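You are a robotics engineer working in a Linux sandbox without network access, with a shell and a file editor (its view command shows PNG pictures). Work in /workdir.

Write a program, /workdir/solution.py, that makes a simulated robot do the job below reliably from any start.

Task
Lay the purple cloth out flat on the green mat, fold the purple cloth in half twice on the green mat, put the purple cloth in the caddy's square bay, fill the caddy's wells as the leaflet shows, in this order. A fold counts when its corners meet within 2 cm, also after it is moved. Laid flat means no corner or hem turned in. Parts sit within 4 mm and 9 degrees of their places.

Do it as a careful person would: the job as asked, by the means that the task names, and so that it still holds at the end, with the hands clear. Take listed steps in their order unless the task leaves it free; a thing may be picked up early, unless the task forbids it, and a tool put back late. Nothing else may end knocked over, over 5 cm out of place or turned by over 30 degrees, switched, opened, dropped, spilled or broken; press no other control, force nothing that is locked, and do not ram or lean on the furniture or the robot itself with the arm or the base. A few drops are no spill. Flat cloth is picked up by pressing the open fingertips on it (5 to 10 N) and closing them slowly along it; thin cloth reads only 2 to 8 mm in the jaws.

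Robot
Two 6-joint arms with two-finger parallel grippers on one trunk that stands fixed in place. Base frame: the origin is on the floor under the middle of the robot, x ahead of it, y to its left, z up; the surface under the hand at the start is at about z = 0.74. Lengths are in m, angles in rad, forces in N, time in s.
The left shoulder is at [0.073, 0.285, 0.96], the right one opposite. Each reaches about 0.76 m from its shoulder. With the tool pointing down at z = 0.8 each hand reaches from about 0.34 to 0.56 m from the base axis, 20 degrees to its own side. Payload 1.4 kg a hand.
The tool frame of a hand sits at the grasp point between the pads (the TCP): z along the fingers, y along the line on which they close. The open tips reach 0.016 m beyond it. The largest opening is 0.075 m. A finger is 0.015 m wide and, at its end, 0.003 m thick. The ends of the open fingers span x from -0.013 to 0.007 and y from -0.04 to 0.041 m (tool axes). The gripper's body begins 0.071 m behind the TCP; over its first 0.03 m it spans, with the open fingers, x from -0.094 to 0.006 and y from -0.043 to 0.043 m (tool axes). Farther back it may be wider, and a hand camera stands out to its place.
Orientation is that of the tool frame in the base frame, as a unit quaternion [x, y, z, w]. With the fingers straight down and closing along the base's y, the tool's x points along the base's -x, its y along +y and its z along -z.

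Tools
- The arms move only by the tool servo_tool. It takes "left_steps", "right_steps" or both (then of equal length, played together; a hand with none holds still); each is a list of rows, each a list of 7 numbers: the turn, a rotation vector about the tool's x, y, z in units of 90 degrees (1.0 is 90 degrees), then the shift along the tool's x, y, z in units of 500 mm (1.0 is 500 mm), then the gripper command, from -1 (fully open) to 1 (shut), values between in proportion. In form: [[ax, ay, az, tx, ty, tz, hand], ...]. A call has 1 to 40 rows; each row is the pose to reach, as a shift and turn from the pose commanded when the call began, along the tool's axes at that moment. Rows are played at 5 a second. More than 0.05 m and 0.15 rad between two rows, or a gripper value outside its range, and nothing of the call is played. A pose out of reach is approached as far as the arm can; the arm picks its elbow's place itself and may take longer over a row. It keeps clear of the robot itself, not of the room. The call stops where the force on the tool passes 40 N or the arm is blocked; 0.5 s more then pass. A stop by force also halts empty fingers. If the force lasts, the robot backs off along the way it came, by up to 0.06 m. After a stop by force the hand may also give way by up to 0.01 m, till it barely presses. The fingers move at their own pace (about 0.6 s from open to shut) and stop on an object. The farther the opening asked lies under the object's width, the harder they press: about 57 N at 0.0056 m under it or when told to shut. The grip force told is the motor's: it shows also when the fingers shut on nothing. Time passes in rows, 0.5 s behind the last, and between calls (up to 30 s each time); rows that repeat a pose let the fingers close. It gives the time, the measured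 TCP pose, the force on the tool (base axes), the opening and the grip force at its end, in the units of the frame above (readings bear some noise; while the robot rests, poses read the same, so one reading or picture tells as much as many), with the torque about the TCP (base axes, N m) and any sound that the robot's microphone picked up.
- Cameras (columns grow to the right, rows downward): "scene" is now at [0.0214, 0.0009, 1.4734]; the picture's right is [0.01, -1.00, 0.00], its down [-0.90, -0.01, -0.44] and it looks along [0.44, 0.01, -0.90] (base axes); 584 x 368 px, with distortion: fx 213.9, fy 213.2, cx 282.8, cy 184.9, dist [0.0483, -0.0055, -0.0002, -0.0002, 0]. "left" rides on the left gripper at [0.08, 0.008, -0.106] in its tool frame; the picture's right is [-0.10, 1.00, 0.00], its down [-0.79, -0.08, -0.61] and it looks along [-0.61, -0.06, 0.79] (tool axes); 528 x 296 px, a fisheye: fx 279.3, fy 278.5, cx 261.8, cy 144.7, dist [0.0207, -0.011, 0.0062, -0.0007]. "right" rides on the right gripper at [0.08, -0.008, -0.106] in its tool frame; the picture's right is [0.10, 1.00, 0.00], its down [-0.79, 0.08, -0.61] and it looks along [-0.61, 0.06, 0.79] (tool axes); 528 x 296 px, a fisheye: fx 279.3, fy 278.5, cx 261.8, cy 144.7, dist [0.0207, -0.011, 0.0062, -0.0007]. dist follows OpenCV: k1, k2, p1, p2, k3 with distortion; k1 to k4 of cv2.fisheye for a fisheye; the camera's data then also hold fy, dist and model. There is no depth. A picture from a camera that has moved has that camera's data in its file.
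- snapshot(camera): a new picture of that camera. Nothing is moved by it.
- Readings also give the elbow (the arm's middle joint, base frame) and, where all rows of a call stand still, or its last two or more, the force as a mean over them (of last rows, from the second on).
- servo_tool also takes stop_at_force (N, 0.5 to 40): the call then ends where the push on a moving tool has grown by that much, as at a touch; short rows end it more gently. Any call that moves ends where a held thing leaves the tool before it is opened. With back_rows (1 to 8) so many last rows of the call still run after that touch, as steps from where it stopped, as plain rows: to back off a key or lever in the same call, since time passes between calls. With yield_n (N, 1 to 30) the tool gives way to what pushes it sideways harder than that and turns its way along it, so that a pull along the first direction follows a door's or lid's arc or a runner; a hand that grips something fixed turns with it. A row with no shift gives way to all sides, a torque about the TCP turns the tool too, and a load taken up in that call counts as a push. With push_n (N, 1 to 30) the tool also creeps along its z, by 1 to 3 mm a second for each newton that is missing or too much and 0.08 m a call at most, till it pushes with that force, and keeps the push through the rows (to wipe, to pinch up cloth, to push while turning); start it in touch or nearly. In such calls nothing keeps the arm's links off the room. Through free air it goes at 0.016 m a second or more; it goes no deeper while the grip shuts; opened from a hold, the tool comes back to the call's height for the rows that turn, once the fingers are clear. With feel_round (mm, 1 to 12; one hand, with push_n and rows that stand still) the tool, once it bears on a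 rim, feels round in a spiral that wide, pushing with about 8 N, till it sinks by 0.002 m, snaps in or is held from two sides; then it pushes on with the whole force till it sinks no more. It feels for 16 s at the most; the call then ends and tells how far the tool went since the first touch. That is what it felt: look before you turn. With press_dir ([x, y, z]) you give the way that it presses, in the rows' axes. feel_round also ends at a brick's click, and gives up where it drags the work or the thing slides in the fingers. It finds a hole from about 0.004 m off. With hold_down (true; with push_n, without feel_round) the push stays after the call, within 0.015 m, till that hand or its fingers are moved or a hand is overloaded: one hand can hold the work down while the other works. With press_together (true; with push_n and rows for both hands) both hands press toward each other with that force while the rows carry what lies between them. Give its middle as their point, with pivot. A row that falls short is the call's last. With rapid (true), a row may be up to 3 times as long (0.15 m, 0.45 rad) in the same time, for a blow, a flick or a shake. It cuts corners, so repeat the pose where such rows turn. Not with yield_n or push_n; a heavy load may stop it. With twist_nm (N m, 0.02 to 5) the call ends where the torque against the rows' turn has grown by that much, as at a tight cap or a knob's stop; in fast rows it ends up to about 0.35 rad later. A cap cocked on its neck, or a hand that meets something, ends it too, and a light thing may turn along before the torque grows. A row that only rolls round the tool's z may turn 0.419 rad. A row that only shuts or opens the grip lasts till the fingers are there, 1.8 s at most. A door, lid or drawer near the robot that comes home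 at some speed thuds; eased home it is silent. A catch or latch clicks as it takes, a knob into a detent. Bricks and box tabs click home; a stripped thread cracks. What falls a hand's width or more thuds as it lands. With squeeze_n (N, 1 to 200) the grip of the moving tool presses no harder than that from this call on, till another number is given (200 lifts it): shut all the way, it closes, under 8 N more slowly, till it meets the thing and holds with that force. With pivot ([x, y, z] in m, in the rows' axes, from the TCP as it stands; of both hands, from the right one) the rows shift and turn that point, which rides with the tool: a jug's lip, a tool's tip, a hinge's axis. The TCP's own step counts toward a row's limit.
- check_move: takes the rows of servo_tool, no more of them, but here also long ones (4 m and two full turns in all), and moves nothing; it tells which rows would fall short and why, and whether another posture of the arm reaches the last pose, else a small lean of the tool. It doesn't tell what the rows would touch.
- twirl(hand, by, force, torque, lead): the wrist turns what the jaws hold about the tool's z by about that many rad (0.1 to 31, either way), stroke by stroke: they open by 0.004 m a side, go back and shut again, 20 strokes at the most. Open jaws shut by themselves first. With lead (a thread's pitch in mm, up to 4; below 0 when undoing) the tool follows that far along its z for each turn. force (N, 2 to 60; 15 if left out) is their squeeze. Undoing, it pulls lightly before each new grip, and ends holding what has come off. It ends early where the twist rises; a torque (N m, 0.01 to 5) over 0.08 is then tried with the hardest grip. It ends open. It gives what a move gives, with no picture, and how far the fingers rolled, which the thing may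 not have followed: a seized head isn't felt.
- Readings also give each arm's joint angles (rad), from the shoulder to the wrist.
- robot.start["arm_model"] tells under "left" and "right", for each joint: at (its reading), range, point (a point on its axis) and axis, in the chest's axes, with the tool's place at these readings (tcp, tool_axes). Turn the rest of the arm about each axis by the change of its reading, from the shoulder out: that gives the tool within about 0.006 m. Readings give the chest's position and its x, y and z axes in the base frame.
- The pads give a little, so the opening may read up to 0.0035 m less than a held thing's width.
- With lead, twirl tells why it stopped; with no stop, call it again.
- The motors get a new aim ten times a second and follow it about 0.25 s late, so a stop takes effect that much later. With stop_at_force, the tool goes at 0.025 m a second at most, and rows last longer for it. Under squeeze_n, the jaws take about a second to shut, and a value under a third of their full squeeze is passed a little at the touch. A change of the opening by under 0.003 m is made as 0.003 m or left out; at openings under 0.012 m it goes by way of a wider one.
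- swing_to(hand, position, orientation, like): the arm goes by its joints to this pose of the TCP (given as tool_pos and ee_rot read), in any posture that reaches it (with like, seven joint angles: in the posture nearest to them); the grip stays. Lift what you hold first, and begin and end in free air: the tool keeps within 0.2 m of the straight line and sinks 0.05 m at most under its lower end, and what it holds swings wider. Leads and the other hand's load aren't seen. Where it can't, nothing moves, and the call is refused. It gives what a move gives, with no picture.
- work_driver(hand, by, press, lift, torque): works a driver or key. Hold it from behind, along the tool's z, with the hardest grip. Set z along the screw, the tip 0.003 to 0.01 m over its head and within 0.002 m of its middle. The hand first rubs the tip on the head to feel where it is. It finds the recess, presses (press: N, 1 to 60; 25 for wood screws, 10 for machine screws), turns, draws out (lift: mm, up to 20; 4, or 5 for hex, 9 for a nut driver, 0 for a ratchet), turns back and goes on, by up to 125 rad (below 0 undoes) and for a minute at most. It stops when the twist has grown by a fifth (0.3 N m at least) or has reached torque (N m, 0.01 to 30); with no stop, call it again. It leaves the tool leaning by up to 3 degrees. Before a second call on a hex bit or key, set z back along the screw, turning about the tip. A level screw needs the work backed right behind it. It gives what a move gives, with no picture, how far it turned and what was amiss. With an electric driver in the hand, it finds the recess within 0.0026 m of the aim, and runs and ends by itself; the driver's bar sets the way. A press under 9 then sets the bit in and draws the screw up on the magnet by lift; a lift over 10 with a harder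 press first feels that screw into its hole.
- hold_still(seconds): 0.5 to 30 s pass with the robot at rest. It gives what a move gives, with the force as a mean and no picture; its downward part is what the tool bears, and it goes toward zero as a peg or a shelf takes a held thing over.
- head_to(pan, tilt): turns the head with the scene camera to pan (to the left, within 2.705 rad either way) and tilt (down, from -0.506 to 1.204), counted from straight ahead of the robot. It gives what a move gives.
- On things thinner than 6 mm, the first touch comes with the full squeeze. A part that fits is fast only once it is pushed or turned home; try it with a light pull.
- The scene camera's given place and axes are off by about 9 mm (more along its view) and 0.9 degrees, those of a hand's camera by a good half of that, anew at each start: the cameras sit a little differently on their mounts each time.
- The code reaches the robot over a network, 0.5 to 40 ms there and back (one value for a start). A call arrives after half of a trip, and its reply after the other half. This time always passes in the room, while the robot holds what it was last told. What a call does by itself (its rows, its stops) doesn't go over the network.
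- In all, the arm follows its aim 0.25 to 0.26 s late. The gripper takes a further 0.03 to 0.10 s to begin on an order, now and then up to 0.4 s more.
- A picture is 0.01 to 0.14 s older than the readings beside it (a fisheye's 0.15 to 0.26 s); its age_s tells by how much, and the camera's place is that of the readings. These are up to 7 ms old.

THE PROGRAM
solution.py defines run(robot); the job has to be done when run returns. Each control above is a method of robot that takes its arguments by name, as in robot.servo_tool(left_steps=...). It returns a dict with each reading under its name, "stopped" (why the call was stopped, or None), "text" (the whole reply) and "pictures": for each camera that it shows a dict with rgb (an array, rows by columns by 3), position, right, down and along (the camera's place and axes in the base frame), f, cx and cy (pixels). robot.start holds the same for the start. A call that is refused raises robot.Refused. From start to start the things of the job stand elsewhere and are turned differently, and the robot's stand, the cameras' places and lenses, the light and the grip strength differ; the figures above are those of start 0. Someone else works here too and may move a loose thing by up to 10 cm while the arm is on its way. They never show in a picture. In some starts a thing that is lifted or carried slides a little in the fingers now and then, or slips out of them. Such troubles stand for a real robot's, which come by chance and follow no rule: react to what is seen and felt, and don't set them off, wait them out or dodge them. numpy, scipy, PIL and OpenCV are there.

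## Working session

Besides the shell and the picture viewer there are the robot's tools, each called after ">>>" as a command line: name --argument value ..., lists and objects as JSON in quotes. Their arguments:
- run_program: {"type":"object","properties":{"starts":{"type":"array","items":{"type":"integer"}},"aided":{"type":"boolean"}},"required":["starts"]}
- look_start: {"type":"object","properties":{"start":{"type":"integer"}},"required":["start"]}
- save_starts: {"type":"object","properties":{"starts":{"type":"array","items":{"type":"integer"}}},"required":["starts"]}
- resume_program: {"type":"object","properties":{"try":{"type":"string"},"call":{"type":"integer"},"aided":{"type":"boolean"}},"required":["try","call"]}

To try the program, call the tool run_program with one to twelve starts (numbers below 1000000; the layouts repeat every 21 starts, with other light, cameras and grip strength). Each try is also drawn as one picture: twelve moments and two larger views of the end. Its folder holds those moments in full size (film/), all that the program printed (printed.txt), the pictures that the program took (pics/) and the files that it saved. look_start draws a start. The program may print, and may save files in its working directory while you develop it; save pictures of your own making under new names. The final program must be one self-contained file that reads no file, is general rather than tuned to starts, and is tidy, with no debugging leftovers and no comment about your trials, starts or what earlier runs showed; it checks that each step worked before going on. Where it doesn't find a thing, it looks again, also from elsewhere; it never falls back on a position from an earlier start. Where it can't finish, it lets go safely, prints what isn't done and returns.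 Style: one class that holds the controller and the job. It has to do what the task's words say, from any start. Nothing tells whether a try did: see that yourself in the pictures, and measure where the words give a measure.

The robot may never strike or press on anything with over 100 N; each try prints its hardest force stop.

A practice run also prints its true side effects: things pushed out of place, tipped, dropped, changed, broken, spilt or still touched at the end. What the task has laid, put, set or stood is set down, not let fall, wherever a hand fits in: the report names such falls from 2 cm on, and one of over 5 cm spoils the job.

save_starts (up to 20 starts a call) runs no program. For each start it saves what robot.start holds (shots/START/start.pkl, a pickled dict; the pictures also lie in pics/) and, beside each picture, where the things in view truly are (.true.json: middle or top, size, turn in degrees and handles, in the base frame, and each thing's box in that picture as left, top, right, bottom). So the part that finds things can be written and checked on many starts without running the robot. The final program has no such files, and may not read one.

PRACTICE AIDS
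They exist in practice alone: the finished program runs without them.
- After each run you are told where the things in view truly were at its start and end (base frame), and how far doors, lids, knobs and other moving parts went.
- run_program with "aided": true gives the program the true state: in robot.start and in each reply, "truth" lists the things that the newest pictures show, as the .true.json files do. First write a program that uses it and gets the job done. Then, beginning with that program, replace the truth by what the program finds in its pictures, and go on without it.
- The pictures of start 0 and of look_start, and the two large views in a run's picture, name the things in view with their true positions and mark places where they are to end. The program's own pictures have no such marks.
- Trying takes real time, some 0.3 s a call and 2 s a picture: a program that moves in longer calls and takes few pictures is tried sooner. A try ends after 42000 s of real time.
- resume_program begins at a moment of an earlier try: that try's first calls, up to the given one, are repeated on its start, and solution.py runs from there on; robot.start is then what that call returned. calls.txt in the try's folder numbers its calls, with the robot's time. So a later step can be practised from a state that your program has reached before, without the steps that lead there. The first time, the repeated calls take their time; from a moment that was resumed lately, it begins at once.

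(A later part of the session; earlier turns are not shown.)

```bash
cd /workdir && cat src/p3z_world.py src/p6_job.py src/p0_head.py; ls runs/242_start1038 runs/242_start1038/pics | head -150 | tr '\n' ' '
```

```text
    # ---- The things on the table -------------------------------------------------------
    def fit_caddy(self, view, reaches, rings=0):
        """Moves the caddy's frame onto its edges in a picture."""
        frame, given = self.caddy, view.pose

        def pose_for(change):
            return place(local(given[0], frame + change), frame), about_z(-change[2]) @ given[1]

        change, _, count = search_edges(view, pose_for, lambda eye: caddy_edges(frame, eye, self.seated),
                                        np.array([0.008, 0.008, 0.05]), reaches, rings)
        if count >= 20:
            self.caddy = frame + change
        self.poses.update({part: (self.well(part), np.eye(3)) for part in self.seated})

    def measure_caddy(self):
        """Refines the caddy's frame in a hand picture that also shows the mat."""
        self.rise("right")
        self.swing({"right": self.viewpoint("right", place([0, CADDY_HALF[1], WALL_Z], self.caddy), 0.38, 0, 0.885, 0.4)})
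        view = self.look("right", ("mat",))
        self.fit_caddy(view, (9, 5, 2.5), 4)
        self.register("right", view, ("mat", "caddy"))
        self.fit_caddy(view, (2.5,))

    def well(self, part):
        return place(at_height(WELLS[part.well], WELL_Z), self.caddy)

    def survey_table(self):
        """Finds the caddy and the loose parts from the head."""
        self.park()
        for aside in (0.0, -0.5, 0.4):
            view = self.scene(aside)
            guess = caddy_guess(view, self.mat)
            if guess is not None:
                if self.caddy is None or (np.abs(guess - self.caddy) > [0.018, 0.018, 0.1]).any():
                    self.caddy = guess
                    self.fit_caddy(view, (3, 2.5, 2.5), 4)
                    self.measure_caddy()
                self.find_parts(view)
                return view
        raise Trouble("the caddy is not to be seen")

    def table_spots(self, step):
        """The spots on the table, short of the leaflet, at which a part may be."""
        spots = grid(self.mat, np.arange(-0.274, 0.2, step), np.arange(-0.76, 0.22, step), TABLE_Z).reshape(-1, 3)
        return spots[gap_to_box(local(spots, self.caddy), *LEAFLET_ROOM) > 0.01]

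    def resting(self, part, spots):
        """The spots at the height at which the part rests there: on the table, on the caddy or in a well."""
        inside = local(spots, self.caddy)[:, :2]
        wells = np.delete(WELLS, [other.well for other in self.seated], 0)
        wells = wells[wells[:, 2] > part.radius]
        heights = np.select([(cdist(inside, wells[:, :2]) < wells[:, 2] - part.radius + 0.002).any(1),
                             gap_to_box(inside, -CADDY_HALF, CADDY_HALF) > 0, inside[:, 1] > BAY_MIDDLE[1] - BAY_HALF],
                            [WELL_Z, TABLE_Z, STACK_Z], BLOCK_Z)
        return np.c_[spots[:, :2], heights]

    def find_parts(self, view):
        """Gives each loose part the pose in which it fits the picture best, the clearest part first."""
        table, guesses = self.table_spots(0.004), {}
        for part in self.loose():
            spots, lost = self.resting(part, table), part in self.lost
            spots = spots if lost else spots[spots[:, 2] == TABLE_Z]
            guesses[part] = misfits, _, _ = part_guesses([view], part, spots, np.arange(0, 6.2, 0.35) if lost else ())
            if part in self.poses:
                misfits += np.interp(np.linalg.norm((spots - spot_under(part, self.poses[part]))[:, :2], axis=1),
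                                     [0.005, 0.02, 0.12, 0.3], [0, 0.02, 0.04, 0.08])
            for spot in self.lost.get(part, ()):
                misfits += 0.06 * (np.linalg.norm(spots - spot, axis=1) < 0.025)
        for part in self.seated + [None] * len(guesses):
            if part is None:
                part = min(guesses, key=lambda part: guesses[part][0].min())
                misfits, feet, postures = guesses.pop(part)
                posture, spot = np.unravel_index(misfits.argmin(), misfits.shape)
                self.poses[part] = feet[posture][spot], postures[posture]
            for other, (misfits, feet, postures) in guesses.items():
                for row, foot, axes in zip(misfits, feet, postures):
                    core = foot + np.array([0.15, 0.5, 0.85])[:, None, None] * other.height * axes[:, 2]
                    row[gap_to_part(core, part, self.poses[part]).min(0) < other.radius - 0.006] = 1

    def lose(self, part, *spots):
        """Notes that a part may now lie anywhere; if it was sought so before, also the spots where it is not."""
        self.lost[part] = self.lost[part] + spots if part in self.lost else ()

    def loose(self):
        return [part for part in PARTS if part not in self.seated]

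    def clearance(self, pose, opening, moved=()):
        """How far the fingers, and how far the rest of the hand, stay from the things on the table.

        `moved` gives the pose of a part that is between the fingers.
        """
        gaps, moved = [], dict(moved)
        for points, fingers in zip(hand_points(round(opening, 3)), (True, False)):
            points = pose[0] + points @ pose[1].T
            inside = local(points, self.caddy)
            top = [CADDY_HALF[0], BAY_MIDDLE[1] - BAY_HALF, BLOCK_Z] if fingers else [*CADDY_HALF, WALL_Z]
            gap = [gap_to_box(inside, [*-CADDY_HALF, 0], top), points[:, 2] - TABLE_Z + fingers,
                   gap_to_box(inside - np.outer(inside[:, 2] - TABLE_Z, [0.35, 0, 0]), *LEAFLET_ROOM)]
            gap += [gap_to_part(points, part, pose) for part, pose in {**self.poses, **moved}.items() if not (fingers and part in moved)]
            gaps.append(np.min(gap))
        return gaps

    # ---- The job -----------------------------------------------------------------------
    def get_bearings(self):
        self.park()
        self.find_mat()
        for hand in SIDE:
            self.calibrate(hand)
            self.park(hand)
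        self.survey_table()
        self.sheet = self.best_place([CLOTH_SIDE / 2] * 2, self.sheet_strains)

    def let_go(self):
        """Sets down whatever the hands still hold, and takes them out of the way."""
        for part in list(self.held):
            tip, axes = self.carrying_pose(part, spot_under(part, self.poses[part]), self.pose("right")[1])
            self.rise("right")
            self.follow({"right": [(at_height(tip, 0.9), axes), (tip, axes)]}, 0.015, adapt=True)
            self.release_part(part)
        self.put_down_cloth()

    def work(self):
        """Does the steps in their order, and says which of them are not done."""
        steps = [(self.get_bearings, "finding the things"), (self.pack_cloth, "folding and stowing the cloth"),
                 (self.fill_wells, "filling the wells")]
        try:
            while steps:
                steps[0][0]()
                del steps[0]
        except (Trouble, self.robot.Refused) as trouble:
            print(f"Not done: {', '.join(name for _, name in steps)} ({trouble}).")
        with suppress(Trouble, self.robot.Refused):
            self.let_go()
"""Lay the purple cloth flat, fold it twice, stow it in the caddy and fill the caddy's wells.

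The green mat anchors the frame in which everything is measured. Each hand picture is
registered on the edges of the mat and the caddy, and these registrations keep a model of
each arm's errors up to date, so that all goals can be given as true poses.
"""
from collections import namedtuple
from contextlib import contextmanager, suppress
from functools import lru_cache
from itertools import combinations, product
from types import SimpleNamespace

import cv2
import numpy as np
from scipy.optimize import least_squares
from scipy.spatial.distance import cdist
from scipy.spatial.transform import Rotation

# ---- The robot -------------------------------------------------------------------------
SIDE = {"left": 1, "right": -1}
JOINT_RANGE = np.array([[-2.583, 3.019], [-1.536, 2.059], [0.035, 3.054],
                        [-1.536, 1.536], [0.035, 3.107], [-2.059, 2.059]])
JOINT_LAG = np.array([0.005, 0.016, 0.012, 0.007, 0.007, 0.006])
MOST_ROLL = 1.92
UPPER_ARM, FOREARM, WRIST_DROP = 0.264, np.array([0.245, 0.0, 0.06]), 0.074
WRIST_TO_TCP = np.array([0.0439, 0.0, 0.1663])
DOWN = np.diag([-1.0, 1.0, -1.0])
UP = np.array([0.0, 0.0, 1.0])
FULL_OPENING = 0.075
TIP = np.array([0.0, 0.0, 0.016])
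# Outline of the finger on the +y side as the hand camera sees it; y counts from its pad.
FINGER = np.array([[0.0082, 0.0221, -0.0532], [0.0072, 0.0071, -0.0141], [0.0054, 0.0033, 0.016],
                   [0.0046, 0.0007, 0.016], [-0.0052, 0.0006, 0.016], [-0.0166, 0.0003, 0.0004],
                   [-0.0393, 0.0008, -0.0276]])
# Balls round the wrist, the gripper, its camera and its fingers: place in the tool frame and radius.
HAND_BALLS = np.array([[-0.045, 0, -0.167, 0.055], [-0.042, 0, -0.068, 0.08], [0.082, 0, -0.118, 0.04], [-0.017, 0, -0.003, 0.052]])
SHOULDER_PLATE = ([-1, -0.42, 0.8], [0.146, 0.42, 0.845])
# Spread of an arm's errors: joint zeros, sag of joints 2 to 5, base place and tilt, tool place and tilt.
ARM_SPREAD = np.array([0.02, 0.03, 0.03, 0.04, 0.04, 0.04, 0.003, 0.003, 0.015, 0.015,
                       0.02, 0.02, 0.01, 0.012, 0.015, 0.02, 0.002, 0.002, 0.003, 0.007, 0.007, 0.007])

# ---- The things of the job -------------------------------------------------------------
TABLE_Z, MAT_Z, MAT_HALF = 0.74, 0.741, 0.22
# The caddy's own frame: x away from the robot, y from the wells towards the square bay.
CADDY_HALF = np.array([0.0965, 0.1575])
BAY_MIDDLE, BAY_HALF, BAY_Z, WALL_Z = np.array([0.0, 0.061]), 0.0925, 0.745, 0.77
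BLOCK_Z, WELL_Z = 0.766, 0.746
WELLS = np.array([[-0.060, -0.0665, 0.026], [0.002, -0.0665, 0.023], [0.060, -0.0665, 0.020],
                  [-0.068, -0.1265, 0.012], [-0.027, -0.1265, 0.014], [0.018, -0.1265, 0.016],
                  [0.066, -0.1265, 0.018]])
# The hands keep out of the room behind the caddy, where the leaflet leans.
LEAFLET_ROOM = ([0.135, -0.3, 0], [1, 0.3, 1.02])
# The parts by the leaflet's steps. For shares of the height, `profile` gives the share of the radius, `band` the
# edges of a label or lid, and `looks` the logarithms of red and blue over green and the brightness beside the table's.
Part = namedtuple("Part", "name step well radius height profile band looks")
TIN = (0, 0.91), (0.04, 0.97), (0.72, 0.97), (0.74, 1), (0.96, 1), (1, 0.94)
BOTTLE = (0, 0.9), (0.02, 1), (0.72, 1), (0.82, 0.58), (0.98, 0.58), (1, 0.52)
BRUSH = (0, 0.88), (0.02, 1), (0.6, 1), (0.62, 0.93), (0.74, 0.86), (0.98, 0.98), (1, 0.9)
PARTS = (
    Part("wax tin", 1, 0, 0.025, 0.040, TIN, (0.8,), ((0.4, 0.17, -0.4, 0.28), (0.7, 0.17, -0.45, 0.28), (1, 0.17, -0.35, 0.62))),
    Part("chrome paste tin", 1, 1, 0.022, 0.040, TIN, (0.8,), ((0.4, 0.7, 0, 0.22), (0.7, 0.8, 0, 0.22), (1, 0.75, 0.03, 0.5))),
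    Part("alloy polish bottle", 2, 2, 0.019, 0.085, BOTTLE, (0.46, 0.6),
         ((0.12, 0, -0.02, 0.55), (0.36, 0, -0.02, 0.67), (0.53, 0, -0.02, 0.34), (0.68, 0, 0, 0.75), (0.9, 0, 0, 0.85), (1, 0, 0, 1.3))),
    Part("touch-up paint bottle", 3, 3, 0.011, 0.060, BOTTLE, (0.44, 0.7),
         ((0.15, 0, -0.03, 0.22), (0.56, 0, 0, 0.55), (0.85, 0, 0, 0.2), (1, 0, 0, 0.33))),
    Part("spoke brush", 3, 4, 0.013, 0.075, BRUSH, (0.61, 0.74),
         ((0.15, 0.22, -0.36, 0.33), (0.48, 0.22, -0.36, 0.36), (0.88, 0.04, -0.03, 0.2), (1, 0.06, -0.04, 0.34))),
    Part("saddle soap bottle", 4, 6, 0.017, 0.080, BOTTLE, (0.24, 0.41),
         ((0.12, -0.3, -0.22, 0.27), (0.32, -0.05, -0.05, 0.5), (0.52, -0.4, -0.28, 0.3), (0.68, -0.4, -0.28, 0.32),
          (0.9, -0.48, -0.32, 0.3), (1, -0.4, -0.26, 0.52))),
    Part("visor spray bottle", 4, 5, 0.015, 0.090, BOTTLE, (0.24, 0.4),
         ((0.12, -0.22, 0.33, 0.3), (0.32, -0.03, 0.05, 0.55), (0.52, -0.28, 0.42, 0.36), (0.68, -0.3, 0.44, 0.37),
          (0.9, -0.4, 0.52, 0.33), (1, -0.3, 0.46, 0.54))))
CLOTH_SIDE, CLOTH_Z, STRIP_Z, STACK_Z, RAISED_Z = 0.30, 0.745, 0.747, 0.755, 0.763
# A part is tilted by this angle as it enters its well.
DIP = 0.13
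# The least x at which an upright hand can pinch a hem beside the robot's shoulder plate.
NEAREST_CORNER = (0.28, 0.32, 0.39, 0.45), (0.22, 0.25, 0.25, 0.215)
# In a bite at the cloth's edge, one fingertip comes down `depth` inside it and the other `outside` beside it.
# The soft arm is led into the cloth by `lead`, so that the outer fingertip slides and the inner one stays.
# The hand starts with `tilt`, and adds `tilting` to keep the outer fingertip down against the give of the wrist.
Bite = namedtuple("Bite", "depth outside tilt lead tilting")
CORNER_BITE = Bite(0.021, 0.011, 0.1, 0.005, 0)
STRIP_BITE = Bite(0.029, 0.011, 0.12, 0.021, 0.1)
STACK_BITE = Bite(0.027, 0.022, 0.15, 0.018, 0.13)
# A bite at a corner takes up this much of the cloth's length.
PLEAT = {"left": 0.0075, "right": 0.02}
# A hand that leans outwards as it bites keeps the side hem taut once it has straightened up.
BITE_LEAN = {"left": 0.1, "right": -0.45}
SPLAY = 0.1
# In the second fold, the fingers take the end of the strip this far from its corners.
STRIP_GRIP = 0.062
# Stations of the second fold: shift away from the corners' side, share of the way, height, tilt and roll.
SECOND_FOLD = ((0, 0, 0.008, 0.1, 0), (0, 0.135, 0.065, 0.1, 0), (0, 0.31, 0.118, -0.05, 0),
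               (0.012, 0.55, 0.134, -0.4, 0), (0.012, 0.81, 0.1, -0.85, 0.25), (-0.024, 0.96, 0.055, -1.1, 0.25),
               (-0.014, 1.02, 0.026, -1.1, 0.1), (0.001, 1.032, 0.018, -1.1, 0))
# The layers are patted in this far from their corners. The upper half is laid aside by as much as that turns it back.
PAT_SPOT, PAT_DRIFT = 0.016, np.array([0.0045, 0.002])
STOW_OPENING, STOWED_CORNER = 0.046, (-0.078, 0.075, 0.76)
# For a short and a long way to the bay, the folded cloth arrives straight if drawn this far from its edge's middle.
STOW_ASIDE = (0.3, 0.45), (0.001, -0.006)
# It trails as if it ran on an axle this far behind the fingers.
TOWED_LENGTH = 0.1
# In the first fold, the hands start to lay the hanging cloth down this far before the middle of its place.
STRIP_START = 0.155
# A corner of the cloth's outline as seen from `eye`; `share` tells how much of a disc round it is cloth.
Corner = namedtuple("Corner", "point outward share eye")


class Trouble(Exception):
    """A step did not work out."""


class NoRoom(Trouble):
    """A part is so hemmed in that the hand cannot move it."""

runs/242_start1038: calls.txt film film.png pics printed.txt solution.py  runs/242_start1038/pics: 000_left.json 000_left.png 000_right.json 000_right.png 000_scene.json 000_scene.png 007_scene.json 007_scene.png 010_scene.json 010_scene.png 012_left.json 012_left.png 015_left.json 015_left.png 017_left.json 017_left.png 019_left.json 019_left.png 022_left.json 022_left.png 024_left.json 024_left.png 030_right.json 030_right.png 032_right.json 032_right.png 035_right.json 035_right.png 037_right.json 037_right.png 039_right.json 039_right.png 042_right.json 042_right.png 046_scene.json 046_scene.png 050_right.json 050_right.png 053_scene.json 053_scene.png 057_left.json 057_left.png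 061_left.json 061_left.png 072_right.json 072_right.png 076_right.json 076_right.png 098_scene.json 098_scene.png 117_scene.json 117_scene.png 121_left.json 121_left.png 124_right.json 124_right.png 140_left.json 140_left.png 142_right.json 142_right.png 151_scene.json 151_scene.png 155_left.json 155_left.png 160_left.json 160_left.png 164_left.json 164_left.png 178_left.json 178_left.png 181_left.json 181_left.png 184_left.json 184_left.png 186_scene.json 186_scene.png 193_left.json 193_left.png 197_left.json 197_left.png 209_scene.json 209_scene.png 212_right.json 212_right.png 216_right.json 216_right.png 228_scene.json 228_scene.png 235_scene.json 235_scene.png 238_right.json 238_right.png 242_right.json 242_right.png 254_scene.json 254_scene.png 257_right.json 257_right.png 261_right.json 261_right.png 271_right.json 271_right.png 281_right.json 281_right.png 284_scene.json 284_scene.png 287_right.json 287_right.png 290_right.json 290_right.png 295_right.json 295_right.png 298_scene.json 298_scene.png 301_right.json 301_right.png 304_right.json 304_right.png 316_right.json 316_right.png 327_right.json 327_right.png 330_scene.json 330_scene.png 333_right.json 333_right.png 337_right.json 337_right.png 361_right.json 361_right.png 365_right.json 365_right.png 368_scene.json 368_scene.png 371_right.json 371_right.png 375_right.json 375_right.png 384_right.json 384_right.png 395_right.json 
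```

```bash
cd /workdir && cat src/p4_cloth.py
```

```text
    # ---- Handling the cloth ------------------------------------------------------------
    def survey_cloth(self):
        """The cloth's outline as the head sees it with the hands out of the way."""
        self.park()
        for pan in (0.0, 0.5, -0.5):
            shape = cloth_shape(self.scene(pan), self.mat, np.arange(-0.36, 0.36, 0.002),
                                np.arange(-0.72, 0.4, 0.002), CLOTH_Z)
            if shape is not None and shape.area > 0.005:
                return shape
        raise Trouble("the purple cloth is not to be seen")

    def hover(self, goals, opening, rise=0.06):
        """Brings the hands over their poses from above."""
        self.rise(*goals, z=0.86)
        self.swing({hand: self.reach(hand, at_height(tip, 0.9), axes) for hand, (tip, axes) in goals.items()},
                   dict.fromkeys(goals, opening))
        self.follow({hand: [(tip + rise * UP, axes)] for hand, (tip, axes) in goals.items()}, adapt=True)

    def touch_down(self, goals, force, clear):
        """Lines the fingertips up `clear` over their poses, and sets them down with this force."""
        above = {hand: (tip + clear * UP, axes) for hand, (tip, axes) in goals.items()}
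        self.follow({hand: [pose] for hand, pose in above.items()}, 0.012)
        self.settle({hand: pose[0] for hand, pose in above.items()}, 0.002)
        self.follow({hand: [pose] for hand, pose in goals.items()}, 0.01)
        if force:
            self.press(goals, force)

    def plan_bite(self, hand, edge, closing, bite, flipped, best_lean=0.0):
        """The pose with one fingertip beside the cloth's edge and the other on the cloth, leaning only sideways."""
        options, span = [], bite.depth + bite.outside
        for lean, swivel in product(np.arange(-0.8, 0.96, 0.05), (0, 0.15, -0.15, 0.3, -0.3)):
            axes = jaw_axes(closing + swivel, bite.tilt, lean, flipped)
            inner = at_height(edge + bite.depth * towards(closing), MAT_Z + 0.005 * abs(axes[2, 0]) + np.tan(bite.tilt) * span / 2)
            options.append((abs(lean - best_lean) + 1.5 * abs(swivel), [(inner - span / 2 * towards(closing + swivel), axes)]))
        return self.choose(hand, options, span / np.cos(bite.tilt))[0][0]

    def bite(self, goals, closing, bite):
        """Pins the cloth with the inner fingertips and slowly brings the outer ones up to them. Gives the pinned spots."""
        self.grip(dict.fromkeys(goals, bite.depth + bite.outside))
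        self.touch_down(goals, 7.0, 0.018)
        pinned = {}
        for _ in range(3):
            shares = np.r_[np.linspace(0, 1, 2 + int(max(map(self.width, goals)) / 0.007)), 1]
            commands = {}
            for hand in goals:
                tip, axes = self.pose(hand)
                slide = self.width(hand) / 2 * axes[:, 1] * np.sign(axes[:, 1] @ towards(closing))
                pinned.setdefault(hand, tip + slide)
                point, axes, _ = forward(hand, self.command[hand])
                tilted = turn(bite.tilting * towards(closing - np.pi / 2)) @ axes
                point = point + (axes - tilted) @ TIP + bite.lead * towards(closing)
                commands[hand] = [inverse(hand, (point + share * slide * [1, 1, 0], tilted))[0] for share in shares]
            if self.play(commands, {hand: self.width(hand) * (1 - shares) for hand in goals}, squeeze_n=20):
                break
            self.opening.update({hand: self.width(hand) for hand in goals})
            self.press(goals)
        self.grip(dict.fromkeys(goals, 0.0), squeeze_n=200)
        return pinned

    def left_behind(self, hand, edge, closing, depth):
        """Whether a layer of the cloth still lies on the mat between `edge` and this depth."""
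        view = self.look(hand)
        pixels = project(view, grid((*edge[:2], closing), np.linspace(depth / 2, depth, 8), np.linspace(-0.008, 0.008, 5), CLOTH_Z))
        return (sample(view.purple, pixels) * (1 - sample(view.hidden, pixels, 1))).mean() > 0.4

    def holds_cloth(self, hand):
        return self.opening[hand] == 0 and self.width(hand) > 0.0008

    def carry(self, routes, step=0.02):
        done = self.follow(routes, step, adapt=True)
        if not all(self.holds_cloth(hand) for hand in routes):
            raise Trouble("the cloth slipped out of the fingers")
        if not done and any(np.linalg.norm(self.pose(hand)[0] - route[-1][0]) > 0.04 for hand, route in routes.items()):
            raise Trouble("an arm was held up while it carried the cloth")

    def put_down_cloth(self):
        """Lays whatever the hands still hold of the cloth out on the mat and lets go."""
        holding = [hand for hand in SIDE if self.holds_cloth(hand)]
        empty = [hand for hand in SIDE if hand not in holding]
        if empty:
            self.grip({hand: max(0.03, self.opening[hand]) for hand in empty})
            self.park(*empty)
        if holding:
            routes = {}
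            for hand in holding:
                tip, axes = self.pose(hand)
                y = 0.12 * SIDE[hand] * (len(holding) - 1)
                stops = [[0.1, y, tip[2]], [-0.12, y, 0.765]] if tip[2] > 0.82 else [local(at_height(tip, 0.76), self.sheet)]
                routes[hand] = [(place(stop, self.sheet), axes) for stop in stops]
            self.follow(routes, 0.02, adapt=True)
            self.grip({hand: 0.03 for hand in holding}, 3)
            self.park(*holding)

    @contextmanager
    def handling_cloth(self):
        """Frees the hands if the step within fails, so that another can be tried."""
        try:
            yield
        except Trouble as trouble:
            print(f"Trying again, as {trouble}.")
            self.put_down_cloth()

    # ---- Laying the cloth flat ---------------------------------------------------------
    def touchdown(self, sheet):
        """The farthest place (x and y in `sheet`) from which the hands can start to draw the hanging cloth down."""
        spots = np.array(list(product(np.arange(0, 0.221, 0.005), (0, -0.02, -0.04, 0.02, 0.04), [0])))
        fine = local(place(spots, sheet), self.mat)[:, 0] < np.where(spots[:, 1] < 0, 0.19, 0.235)
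        for hand, side in SIDE.items():
            fine &= np.linalg.norm((place(spots + [0.018, 0.138 * side, 0], sheet) - arm_base(hand))[:, :2], axis=1) < 0.775
        return spots[np.argmax(fine + np.minimum(spots[:, 0], 0.19) + 0.1 * spots[:, 0] - 0.3 * np.abs(spots[:, 1])), :2]

    def best_place(self, half, strains):
        """The frame on the mat, for a cloth of these half sides, at which the strains that it gives are least."""
        frames = [np.r_[place([x, y, 0], self.mat)[:2], self.mat[2] + yaw]
                  for x, y, yaw in product(np.linspace(-0.11, 0.11, 21), np.linspace(-0.055, 0.055, 11), np.linspace(-0.3, 0.3, 7))
                  if (np.abs(about_z(yaw)[:2, :2]) @ half + np.abs([x, y])).max() < MAT_HALF - 0.0145]
        return min(frames, key=lambda frame: np.sum(np.maximum(strains(frame), 0) ** 2) + 0.05 * np.sum((frame - self.mat) ** 2))

    def sheet_strains(self, frame):
        """What makes it hard for the arms to lay the open cloth here, and to take it up again."""
        near = {hand: place([-0.15, 0.15 * side, 0], frame) for hand, side in SIDE.items()}
        run_up, aside = self.touchdown(frame)
        return [0.21 - run_up, 8 * (0.17 - run_up), 0.5 * abs(aside), distance("right", near["right"]) - 0.48,
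                *(weight * (least - point[0]) for point in near.values() for weight, least in ((0.4, 0.3), (8, 0.2)))]

    def strip_strains(self, frame):
        """What makes it hard for the arms to lay the cloth here in the first fold, and to fold it again."""
        start = place([[-STRIP_START, -0.15, 0], [-STRIP_START, 0.15, 0]], frame)
        return [10 * (0.195 - start[:, 0].min()), 5 * (-0.24 - local(start, self.mat)[:, 0].min()),
                2 * (distance("left", place([0, -0.14, 0], frame)) - 0.43), distance("right", place([0, -0.14, 0], frame)) - 0.55]

    def lies_open(self, shape):
        """Whether the cloth lies in one layer, with its near hem stretched out."""
        seen = cloth_box(shape, self.sheet[2])[2]
        return shape.area > 0.82 * CLOTH_SIDE ** 2 and np.linalg.norm(seen[1] - seen[0]) > 0.9 * CLOTH_SIDE

    def lies_flat(self, shape):
        corners = cloth_box(shape, self.sheet[2])[2]
        sides = np.linalg.norm(corners - np.roll(corners, 1, 0), axis=1)
        diagonals = np.linalg.norm(corners[:2] - corners[2:], axis=1) / np.sqrt(2)
        # A corner under the robot's shoulder plate is seen cut off.
        least = 0.915 if corners[:, 0].min() > 0.195 else 0.88
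        return (min(*sides, *diagonals) > least * CLOTH_SIDE and shape.area > 0.9 * CLOTH_SIDE ** 2
                and np.abs(local(corners, self.mat)[:, :2]).max() < MAT_HALF)

    def draw_away(self, shape):
        """Pulls the open cloth by a far corner till the near one is clear of the robot's body. Gives its outline."""
        for _ in range(2):
            sheet, _, seen = cloth_box(shape, self.sheet[2])
            side, near, far = min((1, seen[1], seen[2]), (-1, seen[0], seen[3]), key=lambda entry: entry[1][0])
            lacking = np.interp(abs(near[1]), *NEAREST_CORNER) - near[0]
            if lacking < 0:
                break
            edge, closing = far + 0.012 * unit(near - far), sheet[2] - side * np.pi / 2
            hand, shift = min(SIDE, key=lambda hand: distance(hand, edge)), min(lacking + 0.035, 0.085) * towards(sheet[2] - 0.1 * side)
            goal = {hand: self.plan_bite(hand, edge, closing, CORNER_BITE, better_flipped(hand, (edge, closing)))}
            self.hover(goal, FULL_OPENING)
            pinned, axes = self.bite(goal, closing, CORNER_BITE._replace(lead=0.012))[hand], goal[hand][1]
            self.carry({hand: [(pinned + 0.015 * UP, axes), (pinned + 0.008 * UP + shift, axes)]}, 0.012)
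            self.grip({hand: 0.025}, 2)
            shape = self.survey_cloth()
        return shape

    def choose_hem(self, shape):
        """The corners, for the right and the left hand, that most likely end one free hem."""
        options = []
        for pair in combinations(shape.corners, 2):
            right, left = sorted(pair, key=lambda corner: corner.point @ towards(self.mat[2] + 2.0))
            length = np.linalg.norm(right.point - left.point)
            if abs(length / CLOTH_SIDE - 0.96) < 0.1 and max(distance("right", right.point), distance("left", left.point)) < 0.72:
                shadow = hem_shadow(shape.view, right.point, left.point)
                height, bonus = (RAISED_Z, 0.2) if shadow > 0.18 else (CLOTH_Z, 0)
                options.append((shadow + bonus - 2 * (right.share + left.share),
                                {"right": corner_at(right, height), "left": corner_at(left, height)}))
        if not options:
            raise Trouble("no free hem of the cloth is to be seen")
        return max(options, key=lambda option: option[0])[1]

    def inspect_corner(self, hand, corner):
        """The corner as the hand sees it from over the cloth, where it stands out against the table."""
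        sight = towards(heading(corner.point - corner.eye)) + 0.7 * corner.outward
        roll = np.clip(wrap(heading(sight) - bearing(hand, corner.point)), -1.4, 1.4)
        self.rise(hand)
        self.swing({hand: self.viewpoint(hand, corner.point, 0.24, roll)}, {hand: FULL_OPENING})
        return corner_near(self.look(hand), corner.point, corner.outward).point

    def plan_scoop(self, hand, point, inward, flipped):
        """The fingertips' way for slipping one finger under a raised corner."""
        options = []
        for swivel, tilt, lean, flip in product((0, -0.25, -0.5, 0.25), (0.7, 0.55, 0.85, 1.0), np.arange(-0.6, 0.61, 0.15), (0, 1)):
            way, end = towards(inward + swivel), point + (0.025 - 0.008 * abs(lean)) * towards(inward) + 0.01 * abs(lean) * UP
            axes = jaw_axes(inward + swivel, tilt, lean, flip)
            middle = 0.015 * axes[:, 1] * np.sign(axes[:, 1] @ way)
            poses = [(end - back * way + lift * UP + middle, axes) for back, lift in
                     ((0.036, 0.012), (0.036, -0.01), (0.008, -0.01), (0.006, 0.001))]
            room = self.clearance(poses[1], 0.03)[1]
            options.append((np.hypot(swivel, tilt - 0.7) + 2.5 * abs(lean) + 60 * max(0.015 - room, 0) + (flip != flipped), poses, flip))
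        return self.choose(hand, options, 0.03, room=(-1, 0.002))

    def plan_nip(self, hand, tip, closing, flipped):
        """The most upright pose in which the hand can come down on `tip`."""
        options = []
        for swivel, lean, aside, flip in product((0, 0.2, -0.2, 0.4, -0.4), np.arange(0, 1.1, 0.05), (0, 0.5, -0.5, 1, -1), (0, 1)):
            axes = turn(lean * towards(bearing(hand, tip) + aside - np.pi / 2)) @ jaw_axes(closing + swivel, 0, 0, flip)
            options.append((abs(swivel) + lean + abs(axes[2, 1]) + 0.3 * (flip != flipped), [(tip, axes), (tip + 0.05 * UP, axes)], flip))
        return self.choose(hand, options, 0.04)

    def scoop_corner(self, hand, poses):
        """Slips one finger under a corner that lies on other layers, higher or lower till the jaws hold that layer alone."""
        self.hover({hand: poses[0]}, 0.03, rise=0.03)
        self.look(hand)
        lift = 0
        for _ in range(3):
            self.follow({hand: poses[:1]}, 0.012)
            self.settle({hand: poses[0][0]}, 0.002)
            self.follow({hand: [(tip + lift * UP, axes) for tip, axes in poses[1:]]}, 0.006)
            self.grip({hand: 0.0}, 4, squeeze_n=200)
            if self.holds_cloth(hand) and self.width(hand) < 0.004:
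                return
            lift += 0.005 if self.holds_cloth(hand) else -0.004
            self.grip({hand: 0.03}, 3)
        self.follow({hand: poses[:1]}, 0.012)

    def nip_corner(self, hand, pose, raised):
        """Takes a corner from above, with the fingers centred on the cloth's tip if that stands up."""
        tip, axes = pose
        self.hover({hand: pose}, 0.042)
        view, offsets = self.look(hand), np.outer(np.arange(-0.03, 0.031, 0.001), unit(axes[:, 1] * [1, 1, 0]))
        across = sample(view.purple, project(view, tip + 0.01 * UP + offsets))
        if across.sum() < 6:
            raise Trouble("a corner of the cloth is not where it was expected")
        tip = tip + raised * across @ offsets / across.sum()
        self.touch_down({hand: (tip, axes)}, 0 if raised else 7.0, 0.028)
        self.grip({hand: 0.0}, 4, squeeze_n=200)

    def take_corner(self, hand, corner, facing):
        """Takes hold of a hem's corner. Gives the fingertips' offset from it, their spot on the hem and the hand's flip."""
        inward, closing, drawn_in = {"left": (-1.2, 0.2, 0.024), "right": (0.7, 0.5, -0.01)}[hand]
        point = self.inspect_corner(hand, corner)
        raised = point[2] > CLOTH_Z + 0.005
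        flipped = better_flipped(hand, (point, facing + closing), (place([-0.13, 0.14 * SIDE[hand], 0], self.sheet), self.sheet[2]))
< truncated lines 243-323 >
...     if abs(wrap(hem[2] - frame[2])) > 0.15:
            raise Trouble("the lower half of the cloth has come down askew")
        return hem

    def fold_first(self, hold, start):
        """Lifts the near hem, lays the hanging cloth down from its other hem and brings the hems together."""
        strip = self.best_place([0.085, 0.155], self.strip_strains)
        frame = np.r_[place([-STRIP_START, 0, 0], strip)[:2], strip[2]]
        self.carry_hem(hold, start, [(0, 0.8, 0.3)], 0.003)
        self.carry_hem(hold, frame, [(0.11, 1.05, 0.3), (0, 1.045, 0.3)])
        self.reply = self.robot.hold_still(seconds=1.0)
        self.carry_hem(hold, frame, [(0.115, 0.99, 0.2), (0.225, 0.935, 0.2), (0.235, 0.89, 0.2), (0.17, 0.86, 0.3)])
        try:
            hem = self.lower_hem(frame)
        except Trouble:
            self.spread(hold, np.r_[place([0.17, 0, 0], frame)[:2], frame[2]])
            raise
        # The upper layer is laid to the left by half of what it gains as the inner one of the next fold.
        # That is less if the strip is drawn along for that fold.
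        aside = 0.014 - 0.026 * np.linalg.norm(self.plan_strip_move(hem))
        hold = {hand: (spot + [0, aside, 0], flipped) for hand, (spot, flipped) in hold.items()}
        stations = (0.165, 0.875, 0.25), (0.115, 0.848, 0.3), (0.068, 0.818, 0.4), (0.025, 0.778, 0.4), (0, 0.758, 0.4)
        self.settle(self.carry_hem(hold, hem, stations), 0.002, 2)
        # The taut hem springs towards the hand that opens last.
        for hand in ("right", "left"):
            self.grip({hand: 0.025}, 2)
        self.folds = 1

    def bite_strip(self, hand, shape):
        """Takes both layers at the strip's right end. Gives the bitten edge, the pinned spot, the near corners and the flip."""
        strip, _, seen = cloth_box(shape, self.mat[2])
        closing, ends = strip[2] + np.pi / 2, {}
        flipped = better_flipped(hand, ((seen[0] + seen[3]) / 2, closing), ((seen[1] + seen[2]) / 2, closing))
        for end, corner in (("left", seen[1]), ("right", seen[0])):
            self.hover({hand: (corner - 0.005 * towards(strip[2]), jaw_axes(closing, 0, 0, flipped))}, FULL_OPENING, rise=0.08)
            ends[end] = outer_corner(self.look(hand), at_height(corner, STRIP_Z), strip[2], SIDE[end])
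        closing = heading(ends["left"] - ends["right"])
        edge = at_height(ends["right"] + STRIP_GRIP * towards(closing - np.pi / 2), CLOTH_Z)
        self.follow({hand: [(edge + 0.05 * UP, jaw_axes(closing, 0.1, 0, flipped))]}, adapt=True)
        edge = edge_near(self.look(hand), edge, closing)
        # A stretched arm gives way more.
        bite = STRIP_BITE._replace(lead=STRIP_BITE.lead * max(distance(hand, edge) / 0.42, 1))
        return edge, self.bite({hand: self.plan_bite(hand, edge, closing, bite, flipped)}, closing, bite)[hand], ends, flipped

    def tow_strip(self, hand, raised, end, move):
        """Draws the strip along by its raised end. Gives the frame of its other end, moved as that is seen to move."""
        (tip, axes), outlines = raised, []
        taut = tip - 0.066 * towards(end[2] + np.pi / 2) - 0.045 * UP
        for moved, route in ((0, []), (move, [(taut, axes), (taut + move, axes)])):
            self.carry({hand: route + [(tip + moved, about_z(0.3) @ axes)]}, 0.015)
            outlines.append(cloth_near(self.look(hand), place([0.075, -0.03, STRIP_Z], end) + moved, 0.13).edge)
        before = local(outlines[0], end)
        before = before[before[:, 1] > -0.06]
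        return least_squares(lambda frame: cdist(place(before, frame), outlines[1]).min(1), end + move,
                             loss="soft_l1", f_scale=0.001, x_scale=[0.01, 0.01, 0.1]).x

    def plan_strip_move(self, strip):
        """The move along itself that brings the strip's middle as near to the right arm as it needs it."""
        crease = place([[0, 0, 0], [0.08, 0, 0], [0.16, 0, 0]], strip)
        moves = [length * towards(strip[2] - np.pi / 2) for length in np.arange(0.04, 0.25, 0.005)]
        moves = [move for move in moves if (local(crease + move, self.mat)[:, :2] + MAT_HALF > [0.022, 0.018]).all()]
        return min([np.zeros(3)] + moves, key=lambda move: max(distance("right", crease[1] + move), 0.54) + 0.3 * np.linalg.norm(move))

    def shortfall(self, end):
        """How much farther the strip's raised end has to go, as told by the place where the fold has begun to form."""
        crease = edge_near(self.scene(), place([0.03, -0.16, STACK_Z], end), end[2] + np.pi / 2)
        return np.clip(0.7 * (-local(crease, end)[1] - 0.152), -0.008, 0.01)

    def fold_second(self, shape):
        """Lays the strip's right end over onto its left end, where the right hand will reach the fold."""
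        hand = "left"
        edge, start, ends, flipped = self.bite_strip(hand, shape)
        strip = hem_frame(ends)
        end = np.r_[ends["left"][:2], strip[2]]
        # The strip is as much longer than the cloth as its layers are out of step.
        surplus = np.clip(np.linalg.norm(ends["left"] - ends["right"]) - CLOTH_SIDE, 0, 0.014)
        first, span = local(start, end), -0.0025 - 0.55 * surplus - 2 * local(start, strip)[1]

        def route():
            # It ends sideways with the near side raised, which draws the drooping corners out to their full length.
            return [(place(first + [aside, share * span, height], end),
                     turn(roll * towards(end[2] + np.pi / 2)) @ jaw_axes(end[2] + np.pi / 2, tilt, 0, flipped))
                    for aside, share, height, tilt, roll in SECOND_FOLD]

        self.lift_layers(hand, route()[:3], edge, strip[2] + np.pi / 2, 0.024)
        move = self.plan_strip_move(strip)
        if move.any():
            end = self.tow_strip(hand, route()[2], end, move)
        # The farther the right hand has to reach into the bay, the more the upper layers fall back on the way there.
        allowance = PAT_DRIFT + np.array([0.02, 0.032]) * (distance("right", self.bay()) - 0.565)
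        first[0] += allowance[0]
        self.folds = 2
        self.carry({hand: route()[3:6]})
        span += allowance[1] + self.shortfall(end)
        self.carry({hand: route()[6:]})
        self.settle({hand: route()[-1][0]}, 0.002, 2)
        self.slip_out(hand, 0.03)
        with suppress(Trouble):
            self.pat_in(hand, at_height(self.open_corner(hand, at_height(end, STACK_Z), end[2]), MAT_Z), end[2])

    def open_corner(self, hand, point, facing):
        """Looks down on the folded cloth's four corners. Gives the corner of a box round them."""
        self.rise(hand)
        self.swing({hand: self.viewpoint(hand, point, 0.22)}, {hand: FULL_OPENING})
        return outer_corner(self.look(hand), point, facing, 1)

    def pat_in(self, hand, corner, facing, room=0.014):
        """Squares the layers up: the back of a finger pushes those that stand out at `corner` in, as the lowest one stays."""
        out, options = facing + np.pi / 2, []
        stations = (0.014, 0.03), (room, 0.03), (room, 0), (-0.013, 0), (-0.001, 0.003), (0.001, 0.05)
        for lean, tilt, swivel in product(np.arange(-0.6, 0.9, 0.05), (0.08, 0.2), (0, 0.2, -0.2)):
            axes = jaw_axes(out + swivel, tilt, lean)
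            tip = corner + PAT_SPOT * towards(facing) + (0.002 + 0.005 * abs(axes[2, 0])) * UP + FULL_OPENING / 2 * axes[:, 1]
            options.append((abs(lean) + 3 * tilt + 1.5 * abs(swivel), [(tip + y * towards(out) + z * UP, axes) for y, z in stations]))
        poses = self.choose(hand, options, FULL_OPENING)[0]
        self.hover({hand: poses[0]}, FULL_OPENING, rise=0.03)
        self.look(hand)
        for route in (poses[:2], poses[2:3]):
            self.follow({hand: route}, 0.01)
            self.settle({hand: route[-1][0]}, 0.002, 2)
            if np.linalg.norm(self.pose(hand)[0] - route[-1][0]) > 0.012:
                raise Trouble("the finger was held up beside the cloth")
        self.follow({hand: poses[3:4]}, 0.004, rest=3)
        self.follow({hand: poses[4:]}, 0.01)

    def slip_out(self, hand, opening):
        """Lets go of the cloth and draws the fingers back along themselves."""
        self.grip({hand: opening}, 3)
        tip, axes = self.pose(hand)
        self.follow({hand: [(tip - 0.04 * axes[:, 2], axes)]}, 0.015, adapt=True)

    def lift_layers(self, hand, route, edge, closing, depth):
        """Lifts the pinched layers along `route`, and lays them back if one of them stays on the mat."""
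        self.carry({hand: route[1:]})
        if self.left_behind(hand, edge, closing, depth):
            self.carry({hand: route[-2::-1]})
            self.grip({hand: 0.03}, 3)
            raise Trouble("the fingers missed a layer of the cloth")

    def bay(self):
        return np.r_[place(at_height(BAY_MIDDLE, 0), self.caddy)[:2], self.caddy[2]]

    def plan_towing(self, hand, middle, closing, bite):
        """The pose in which the hand takes the folded cloth's edge near its middle, and a route that keeps that edge level."""
        bay = self.bay()
        aside = np.interp(local(middle, bay)[1], *STOW_ASIDE)
        if hand == "left":
            end, oversteer, heights = [-0.07, 0.225, 0], 0, ((0.225, 0.26), (0.76, 0.768))
        else:
            end, oversteer = [0, -0.054, 0], 0.5 * (distance(hand, bay) < 0.6)
            heights = (-0.055, -0.025, 0.03, 0.13, 0.255), (0.77, 0.8, 0.822, 0.825, 0.772)
        lean = np.interp(max(distance(hand, middle), distance(hand, place(end, bay))), (0.45, 0.61), (0, 0.55))
        flipped = better_flipped(hand, (middle, closing), (place(end, bay), bay[2] + np.pi / 2))
        edge, goal = middle + aside * towards(closing - np.pi / 2), np.add(end, [aside, 0, 0])
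        pose = self.plan_bite(hand, edge, closing, bite, flipped, lean)
        square = about_z(-closing - wrap(heading(pose[1][:, 1]) - closing, np.pi)) @ pose[1]
        grips = [(abs(roll) + tilt + 25 * lift, lift, about_x(roll) @ about_y(tilt) @ square)
                 for roll, tilt, lift in product(np.arange(-0.8, 0.81, 0.04), (-0.1, 0.05, 0.2, 0.35), (0, 0.006, 0.012, 0.018))]
        return pose, [self.choose(hand, [(cost, [(place([x, y, np.interp(y, *heights) + lift], bay), about_z(bay[2] + trailing) @ axes)])
                                         for cost, lift, axes in grips], STOW_OPENING, room=(-1, 0.008))[0][0]
                      for x, y, trailing in towing_track(local(edge + bite.depth * towards(closing), bay), closing - bay[2], goal, oversteer)]

    def stow(self, shape):
        """Draws the folded cloth by its closed edge into the bay, or first to where the right hand reaches it."""
        stack, size, _ = cloth_box(shape, self.mat[2])
        edge = place([0, -size[1] / 2, STACK_Z], stack)
        hand = "left"
        with suppress(Trouble):
            self.plan_towing("right", edge, stack[2] + np.pi / 2, STACK_BITE)
            hand = "right"
        self.swing({hand: self.viewpoint(hand, edge, 0.28)}, {hand: FULL_OPENING})
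        seen = cloth_box(cloth_near(self.look(hand), at_height(stack, STACK_Z), 0.15), stack[2])[2]
        edge, closing = (seen[0] + seen[3]) / 2, heading(seen[3] - seen[0]) + np.pi / 2
        bite = STACK_BITE
        for tries_left in (2, 1, 0):
            self.hover({hand: self.plan_towing(hand, edge, closing, bite)[0]}, FULL_OPENING)
            pose, route = self.plan_towing(hand, edge_near(self.look(hand), edge, closing), closing, bite)
            pinned = self.bite({hand: pose}, closing, bite)[hand]
            # Jaws that hold fewer or more than the four layers would draw them apart.
            if 0.0068 < self.width(hand) < 0.0105 or not tries_left:
                break
            bite = bite._replace(depth=bite.depth + 0.005 * np.sign(0.008 - self.width(hand)))
            self.slip_out(hand, 0.03)
        self.carry({hand: [(at_height(pinned, 0.765), pose[1])] + route}, 0.015)
        self.settle({hand: route[-1][0]}, 0.003, 1)
        if hand == "right":
            with suppress(Trouble):
                self.clear_wall(route[-1][1])
        self.slip_out(hand, STOW_OPENING)

    def clear_wall(self, axes):
        """Draws the cloth on till a finger has room between its corners and the bay's wall."""
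        bay = self.bay()
        corner = outer_corner(self.scene(), place(STOWED_CORNER, bay), bay[2], 1)
        lacking = min(local(corner, bay)[1] - STOWED_CORNER[1], 0.011)
        if lacking > 0.002:
            tip = at_height(self.pose("right")[0] - lacking * towards(bay[2] + np.pi / 2), WALL_Z + 0.003)
            self.carry({"right": [(tip, axes)]}, 0.005)
            self.settle({"right": tip}, 0.004, 1)

    def square_in_bay(self):
        """Pats in the layers that have slid out on the way, if one finger has room between them and the bay's wall."""
        bay = self.bay()
        x, y, _ = local(self.open_corner("right", place(STOWED_CORNER, bay), bay[2]), bay)
        room = BAY_HALF - 0.003 - y
        if room > 0.0095:
            self.pat_in("right", place([max(x, 0.007 - BAY_HALF), y, BAY_Z], bay), bay[2], min(room, 0.014))

    def looks_folded(self, shape):
        """Whether the outline is that of the cloth after the folds that were made."""
        size = cloth_box(shape, self.mat[2])[1]
        return (self.folds > 0 and np.abs(size - [0.165, 0.3 if self.folds == 1 else 0.165]).max() < 0.035
                and shape.area > (0.9 - 0.1 * self.folds) * size.prod())

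    def lies_in_bay(self, shape):
        return np.abs(local(shape.middle, self.bay())[:2]).max() < 0.03

    def lay_flat(self):
        """Spreads the cloth till it is seen to lie flat on the mat. Gives its outline."""
        for _ in range(7):
            shape = self.survey_cloth()
            if self.lies_flat(shape):
                return shape
            with self.handling_cloth():
                self.spread(*self.take_near_hem(shape) if self.lies_open(shape) else self.take_free_hem(self.choose_hem(shape)))
        raise Trouble("the cloth could not be laid flat")

    def pack_cloth(self):
        """Lays, folds and stows the cloth, each time going on from the state in which it is seen."""
        shape = self.lay_flat()
        for _ in range(10):
            if self.folds == 2 and self.lies_in_bay(shape):
                with suppress(Trouble):
                    self.square_in_bay()
                return
            if not self.looks_folded(shape):
                self.folds = 0
                if not self.lies_open(shape):
                    shape = self.lay_flat()
            with self.handling_cloth():
                if self.folds == 0:
                    self.fold_first(*self.take_near_hem(shape))
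                elif self.folds == 1:
                    self.fold_second(shape)
                else:
                    self.stow(shape)
            shape = self.survey_cloth()
        raise Trouble("the cloth could not be folded and stowed")
```

```bash
cd /workdir && ls runs/242_start1038/pics | grep png | tr '\n' ' '; cat dev/t200.py; sed -n '250,330p' runs/242_start1038/calls.txt | cut -c1-150 | head -5; wc -l runs/242_start1038/calls.txt
```

```text
000_left.png 000_right.png 000_scene.png 007_scene.png 010_scene.png 012_left.png 015_left.png 017_left.png 019_left.png 022_left.png 024_left.png 030_right.png 032_right.png 035_right.png 037_right.png 039_right.png 042_right.png 046_scene.png 050_right.png 053_scene.png 057_left.png 061_left.png 072_right.png 076_right.png 098_scene.png 117_scene.png 121_left.png 124_right.png 140_left.png 142_right.png 151_scene.png 155_left.png 160_left.png 164_left.png 178_left.png 181_left.png 184_left.png 186_scene.png 193_left.png 197_left.png 209_scene.png 212_right.png 216_right.png 228_scene.png 235_scene.png 238_right.png 242_right.png 254_scene.png 257_right.png 261_right.png 271_right.png 281_right.png 284_scene.png 287_right.png 290_right.png 295_right.png 298_scene.png 301_right.png 304_right.png 316_right.png 327_right.png 330_scene.png 333_right.png 337_right.png 361_right.png 365_right.png 368_scene.png 371_right.png 375_right.png 384_right.png 395_right.png 398_scene.png 401_right.png 405_right.png 414_right.png 424_right.png 427_scene.png 430_right.png 434_right.png 442_right.png 453_right.png 456_scene.png 459_right.png 463_right.png 490_right.png 494_right.png 497_scene.png 500_right.png 503_right.png 507_right.png 518_scene.png 521_right.png 525_right.png 536_scene.png 539_right.png 543_right.png 554_right.png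 564_right.png 568_scene.png 571_right.png 575_right.png 587_scene.png 590_right.png 594_right.png 605_scene.png 608_right.png 612_right.png 623_scene.png 626_right.png 630_right.png 643_scene.png 646_right.png 650_right.png 664_scene.png 667_right.png 671_right.png 685_scene.png 688_right.png 692_right.png 706_scene.png 709_right.png 713_right.png 725_scene.png 728_right.png 732_right.png 746_scene.png import sys,glob,cv2,numpy as np
# usage: t200.py RUNDIR names(comma) cols [scale]
d='/workdir/runs/'+sys.argv[1]
ims=[]
for n in sys.argv[2].split(','):
    f=glob.glob(d+'/pics/%03d_*.png'%int(n))[0]
    i=cv2.imread(f)
    if 'scene' in f:
        h=cv2.cvtColor(i,cv2.COLOR_BGR2HSV); m=(h[...,0]>120)&(h[...,0]<150)&(h[...,1]>70)&(h[...,2]>50)
        n_,l,s,c=cv2.connectedComponentsWithStats(m.astype(np.uint8)); k=1+np.argmax(s[1:,4]); x,y=c[k].astype(int)
        x=np.clip(x,88,i.shape[1]-88); y=np.clip(y,50,i.shape[0]-50)
        i=cv2.resize(i[y-49:y+50,x-88:x+88],(528,296),interpolation=cv2.INTER_CUBIC)
    i=np.clip(i*1.35,0,255).astype(np.uint8); cv2.putText(i,f.split('/')[-1][:9],(2,14),0,.5,(0,255,255)); ims.append(i)
c=int(sys.argv[3]); ims+= [np.zeros_like(ims[0])]*(-len(ims)%c)
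o=np.vstack([np.hstack(ims[k:k+c]) for k in range(0,len(ims),c)])
s=float(sys.argv[4]) if len(sys.argv)>4 else 1
cv2.imwrite('/workdir/view/a.png',cv2.resize(o,None,fx=s,fy=s,interpolation=cv2.INTER_AREA))
250 398.1 s snapshot
251 399.9 s servo_tool
252 404.9 s servo_tool
253 404.9 s snapshot
254 411.4 s servo_tool
708 runs/242_start1038/calls.txt
```

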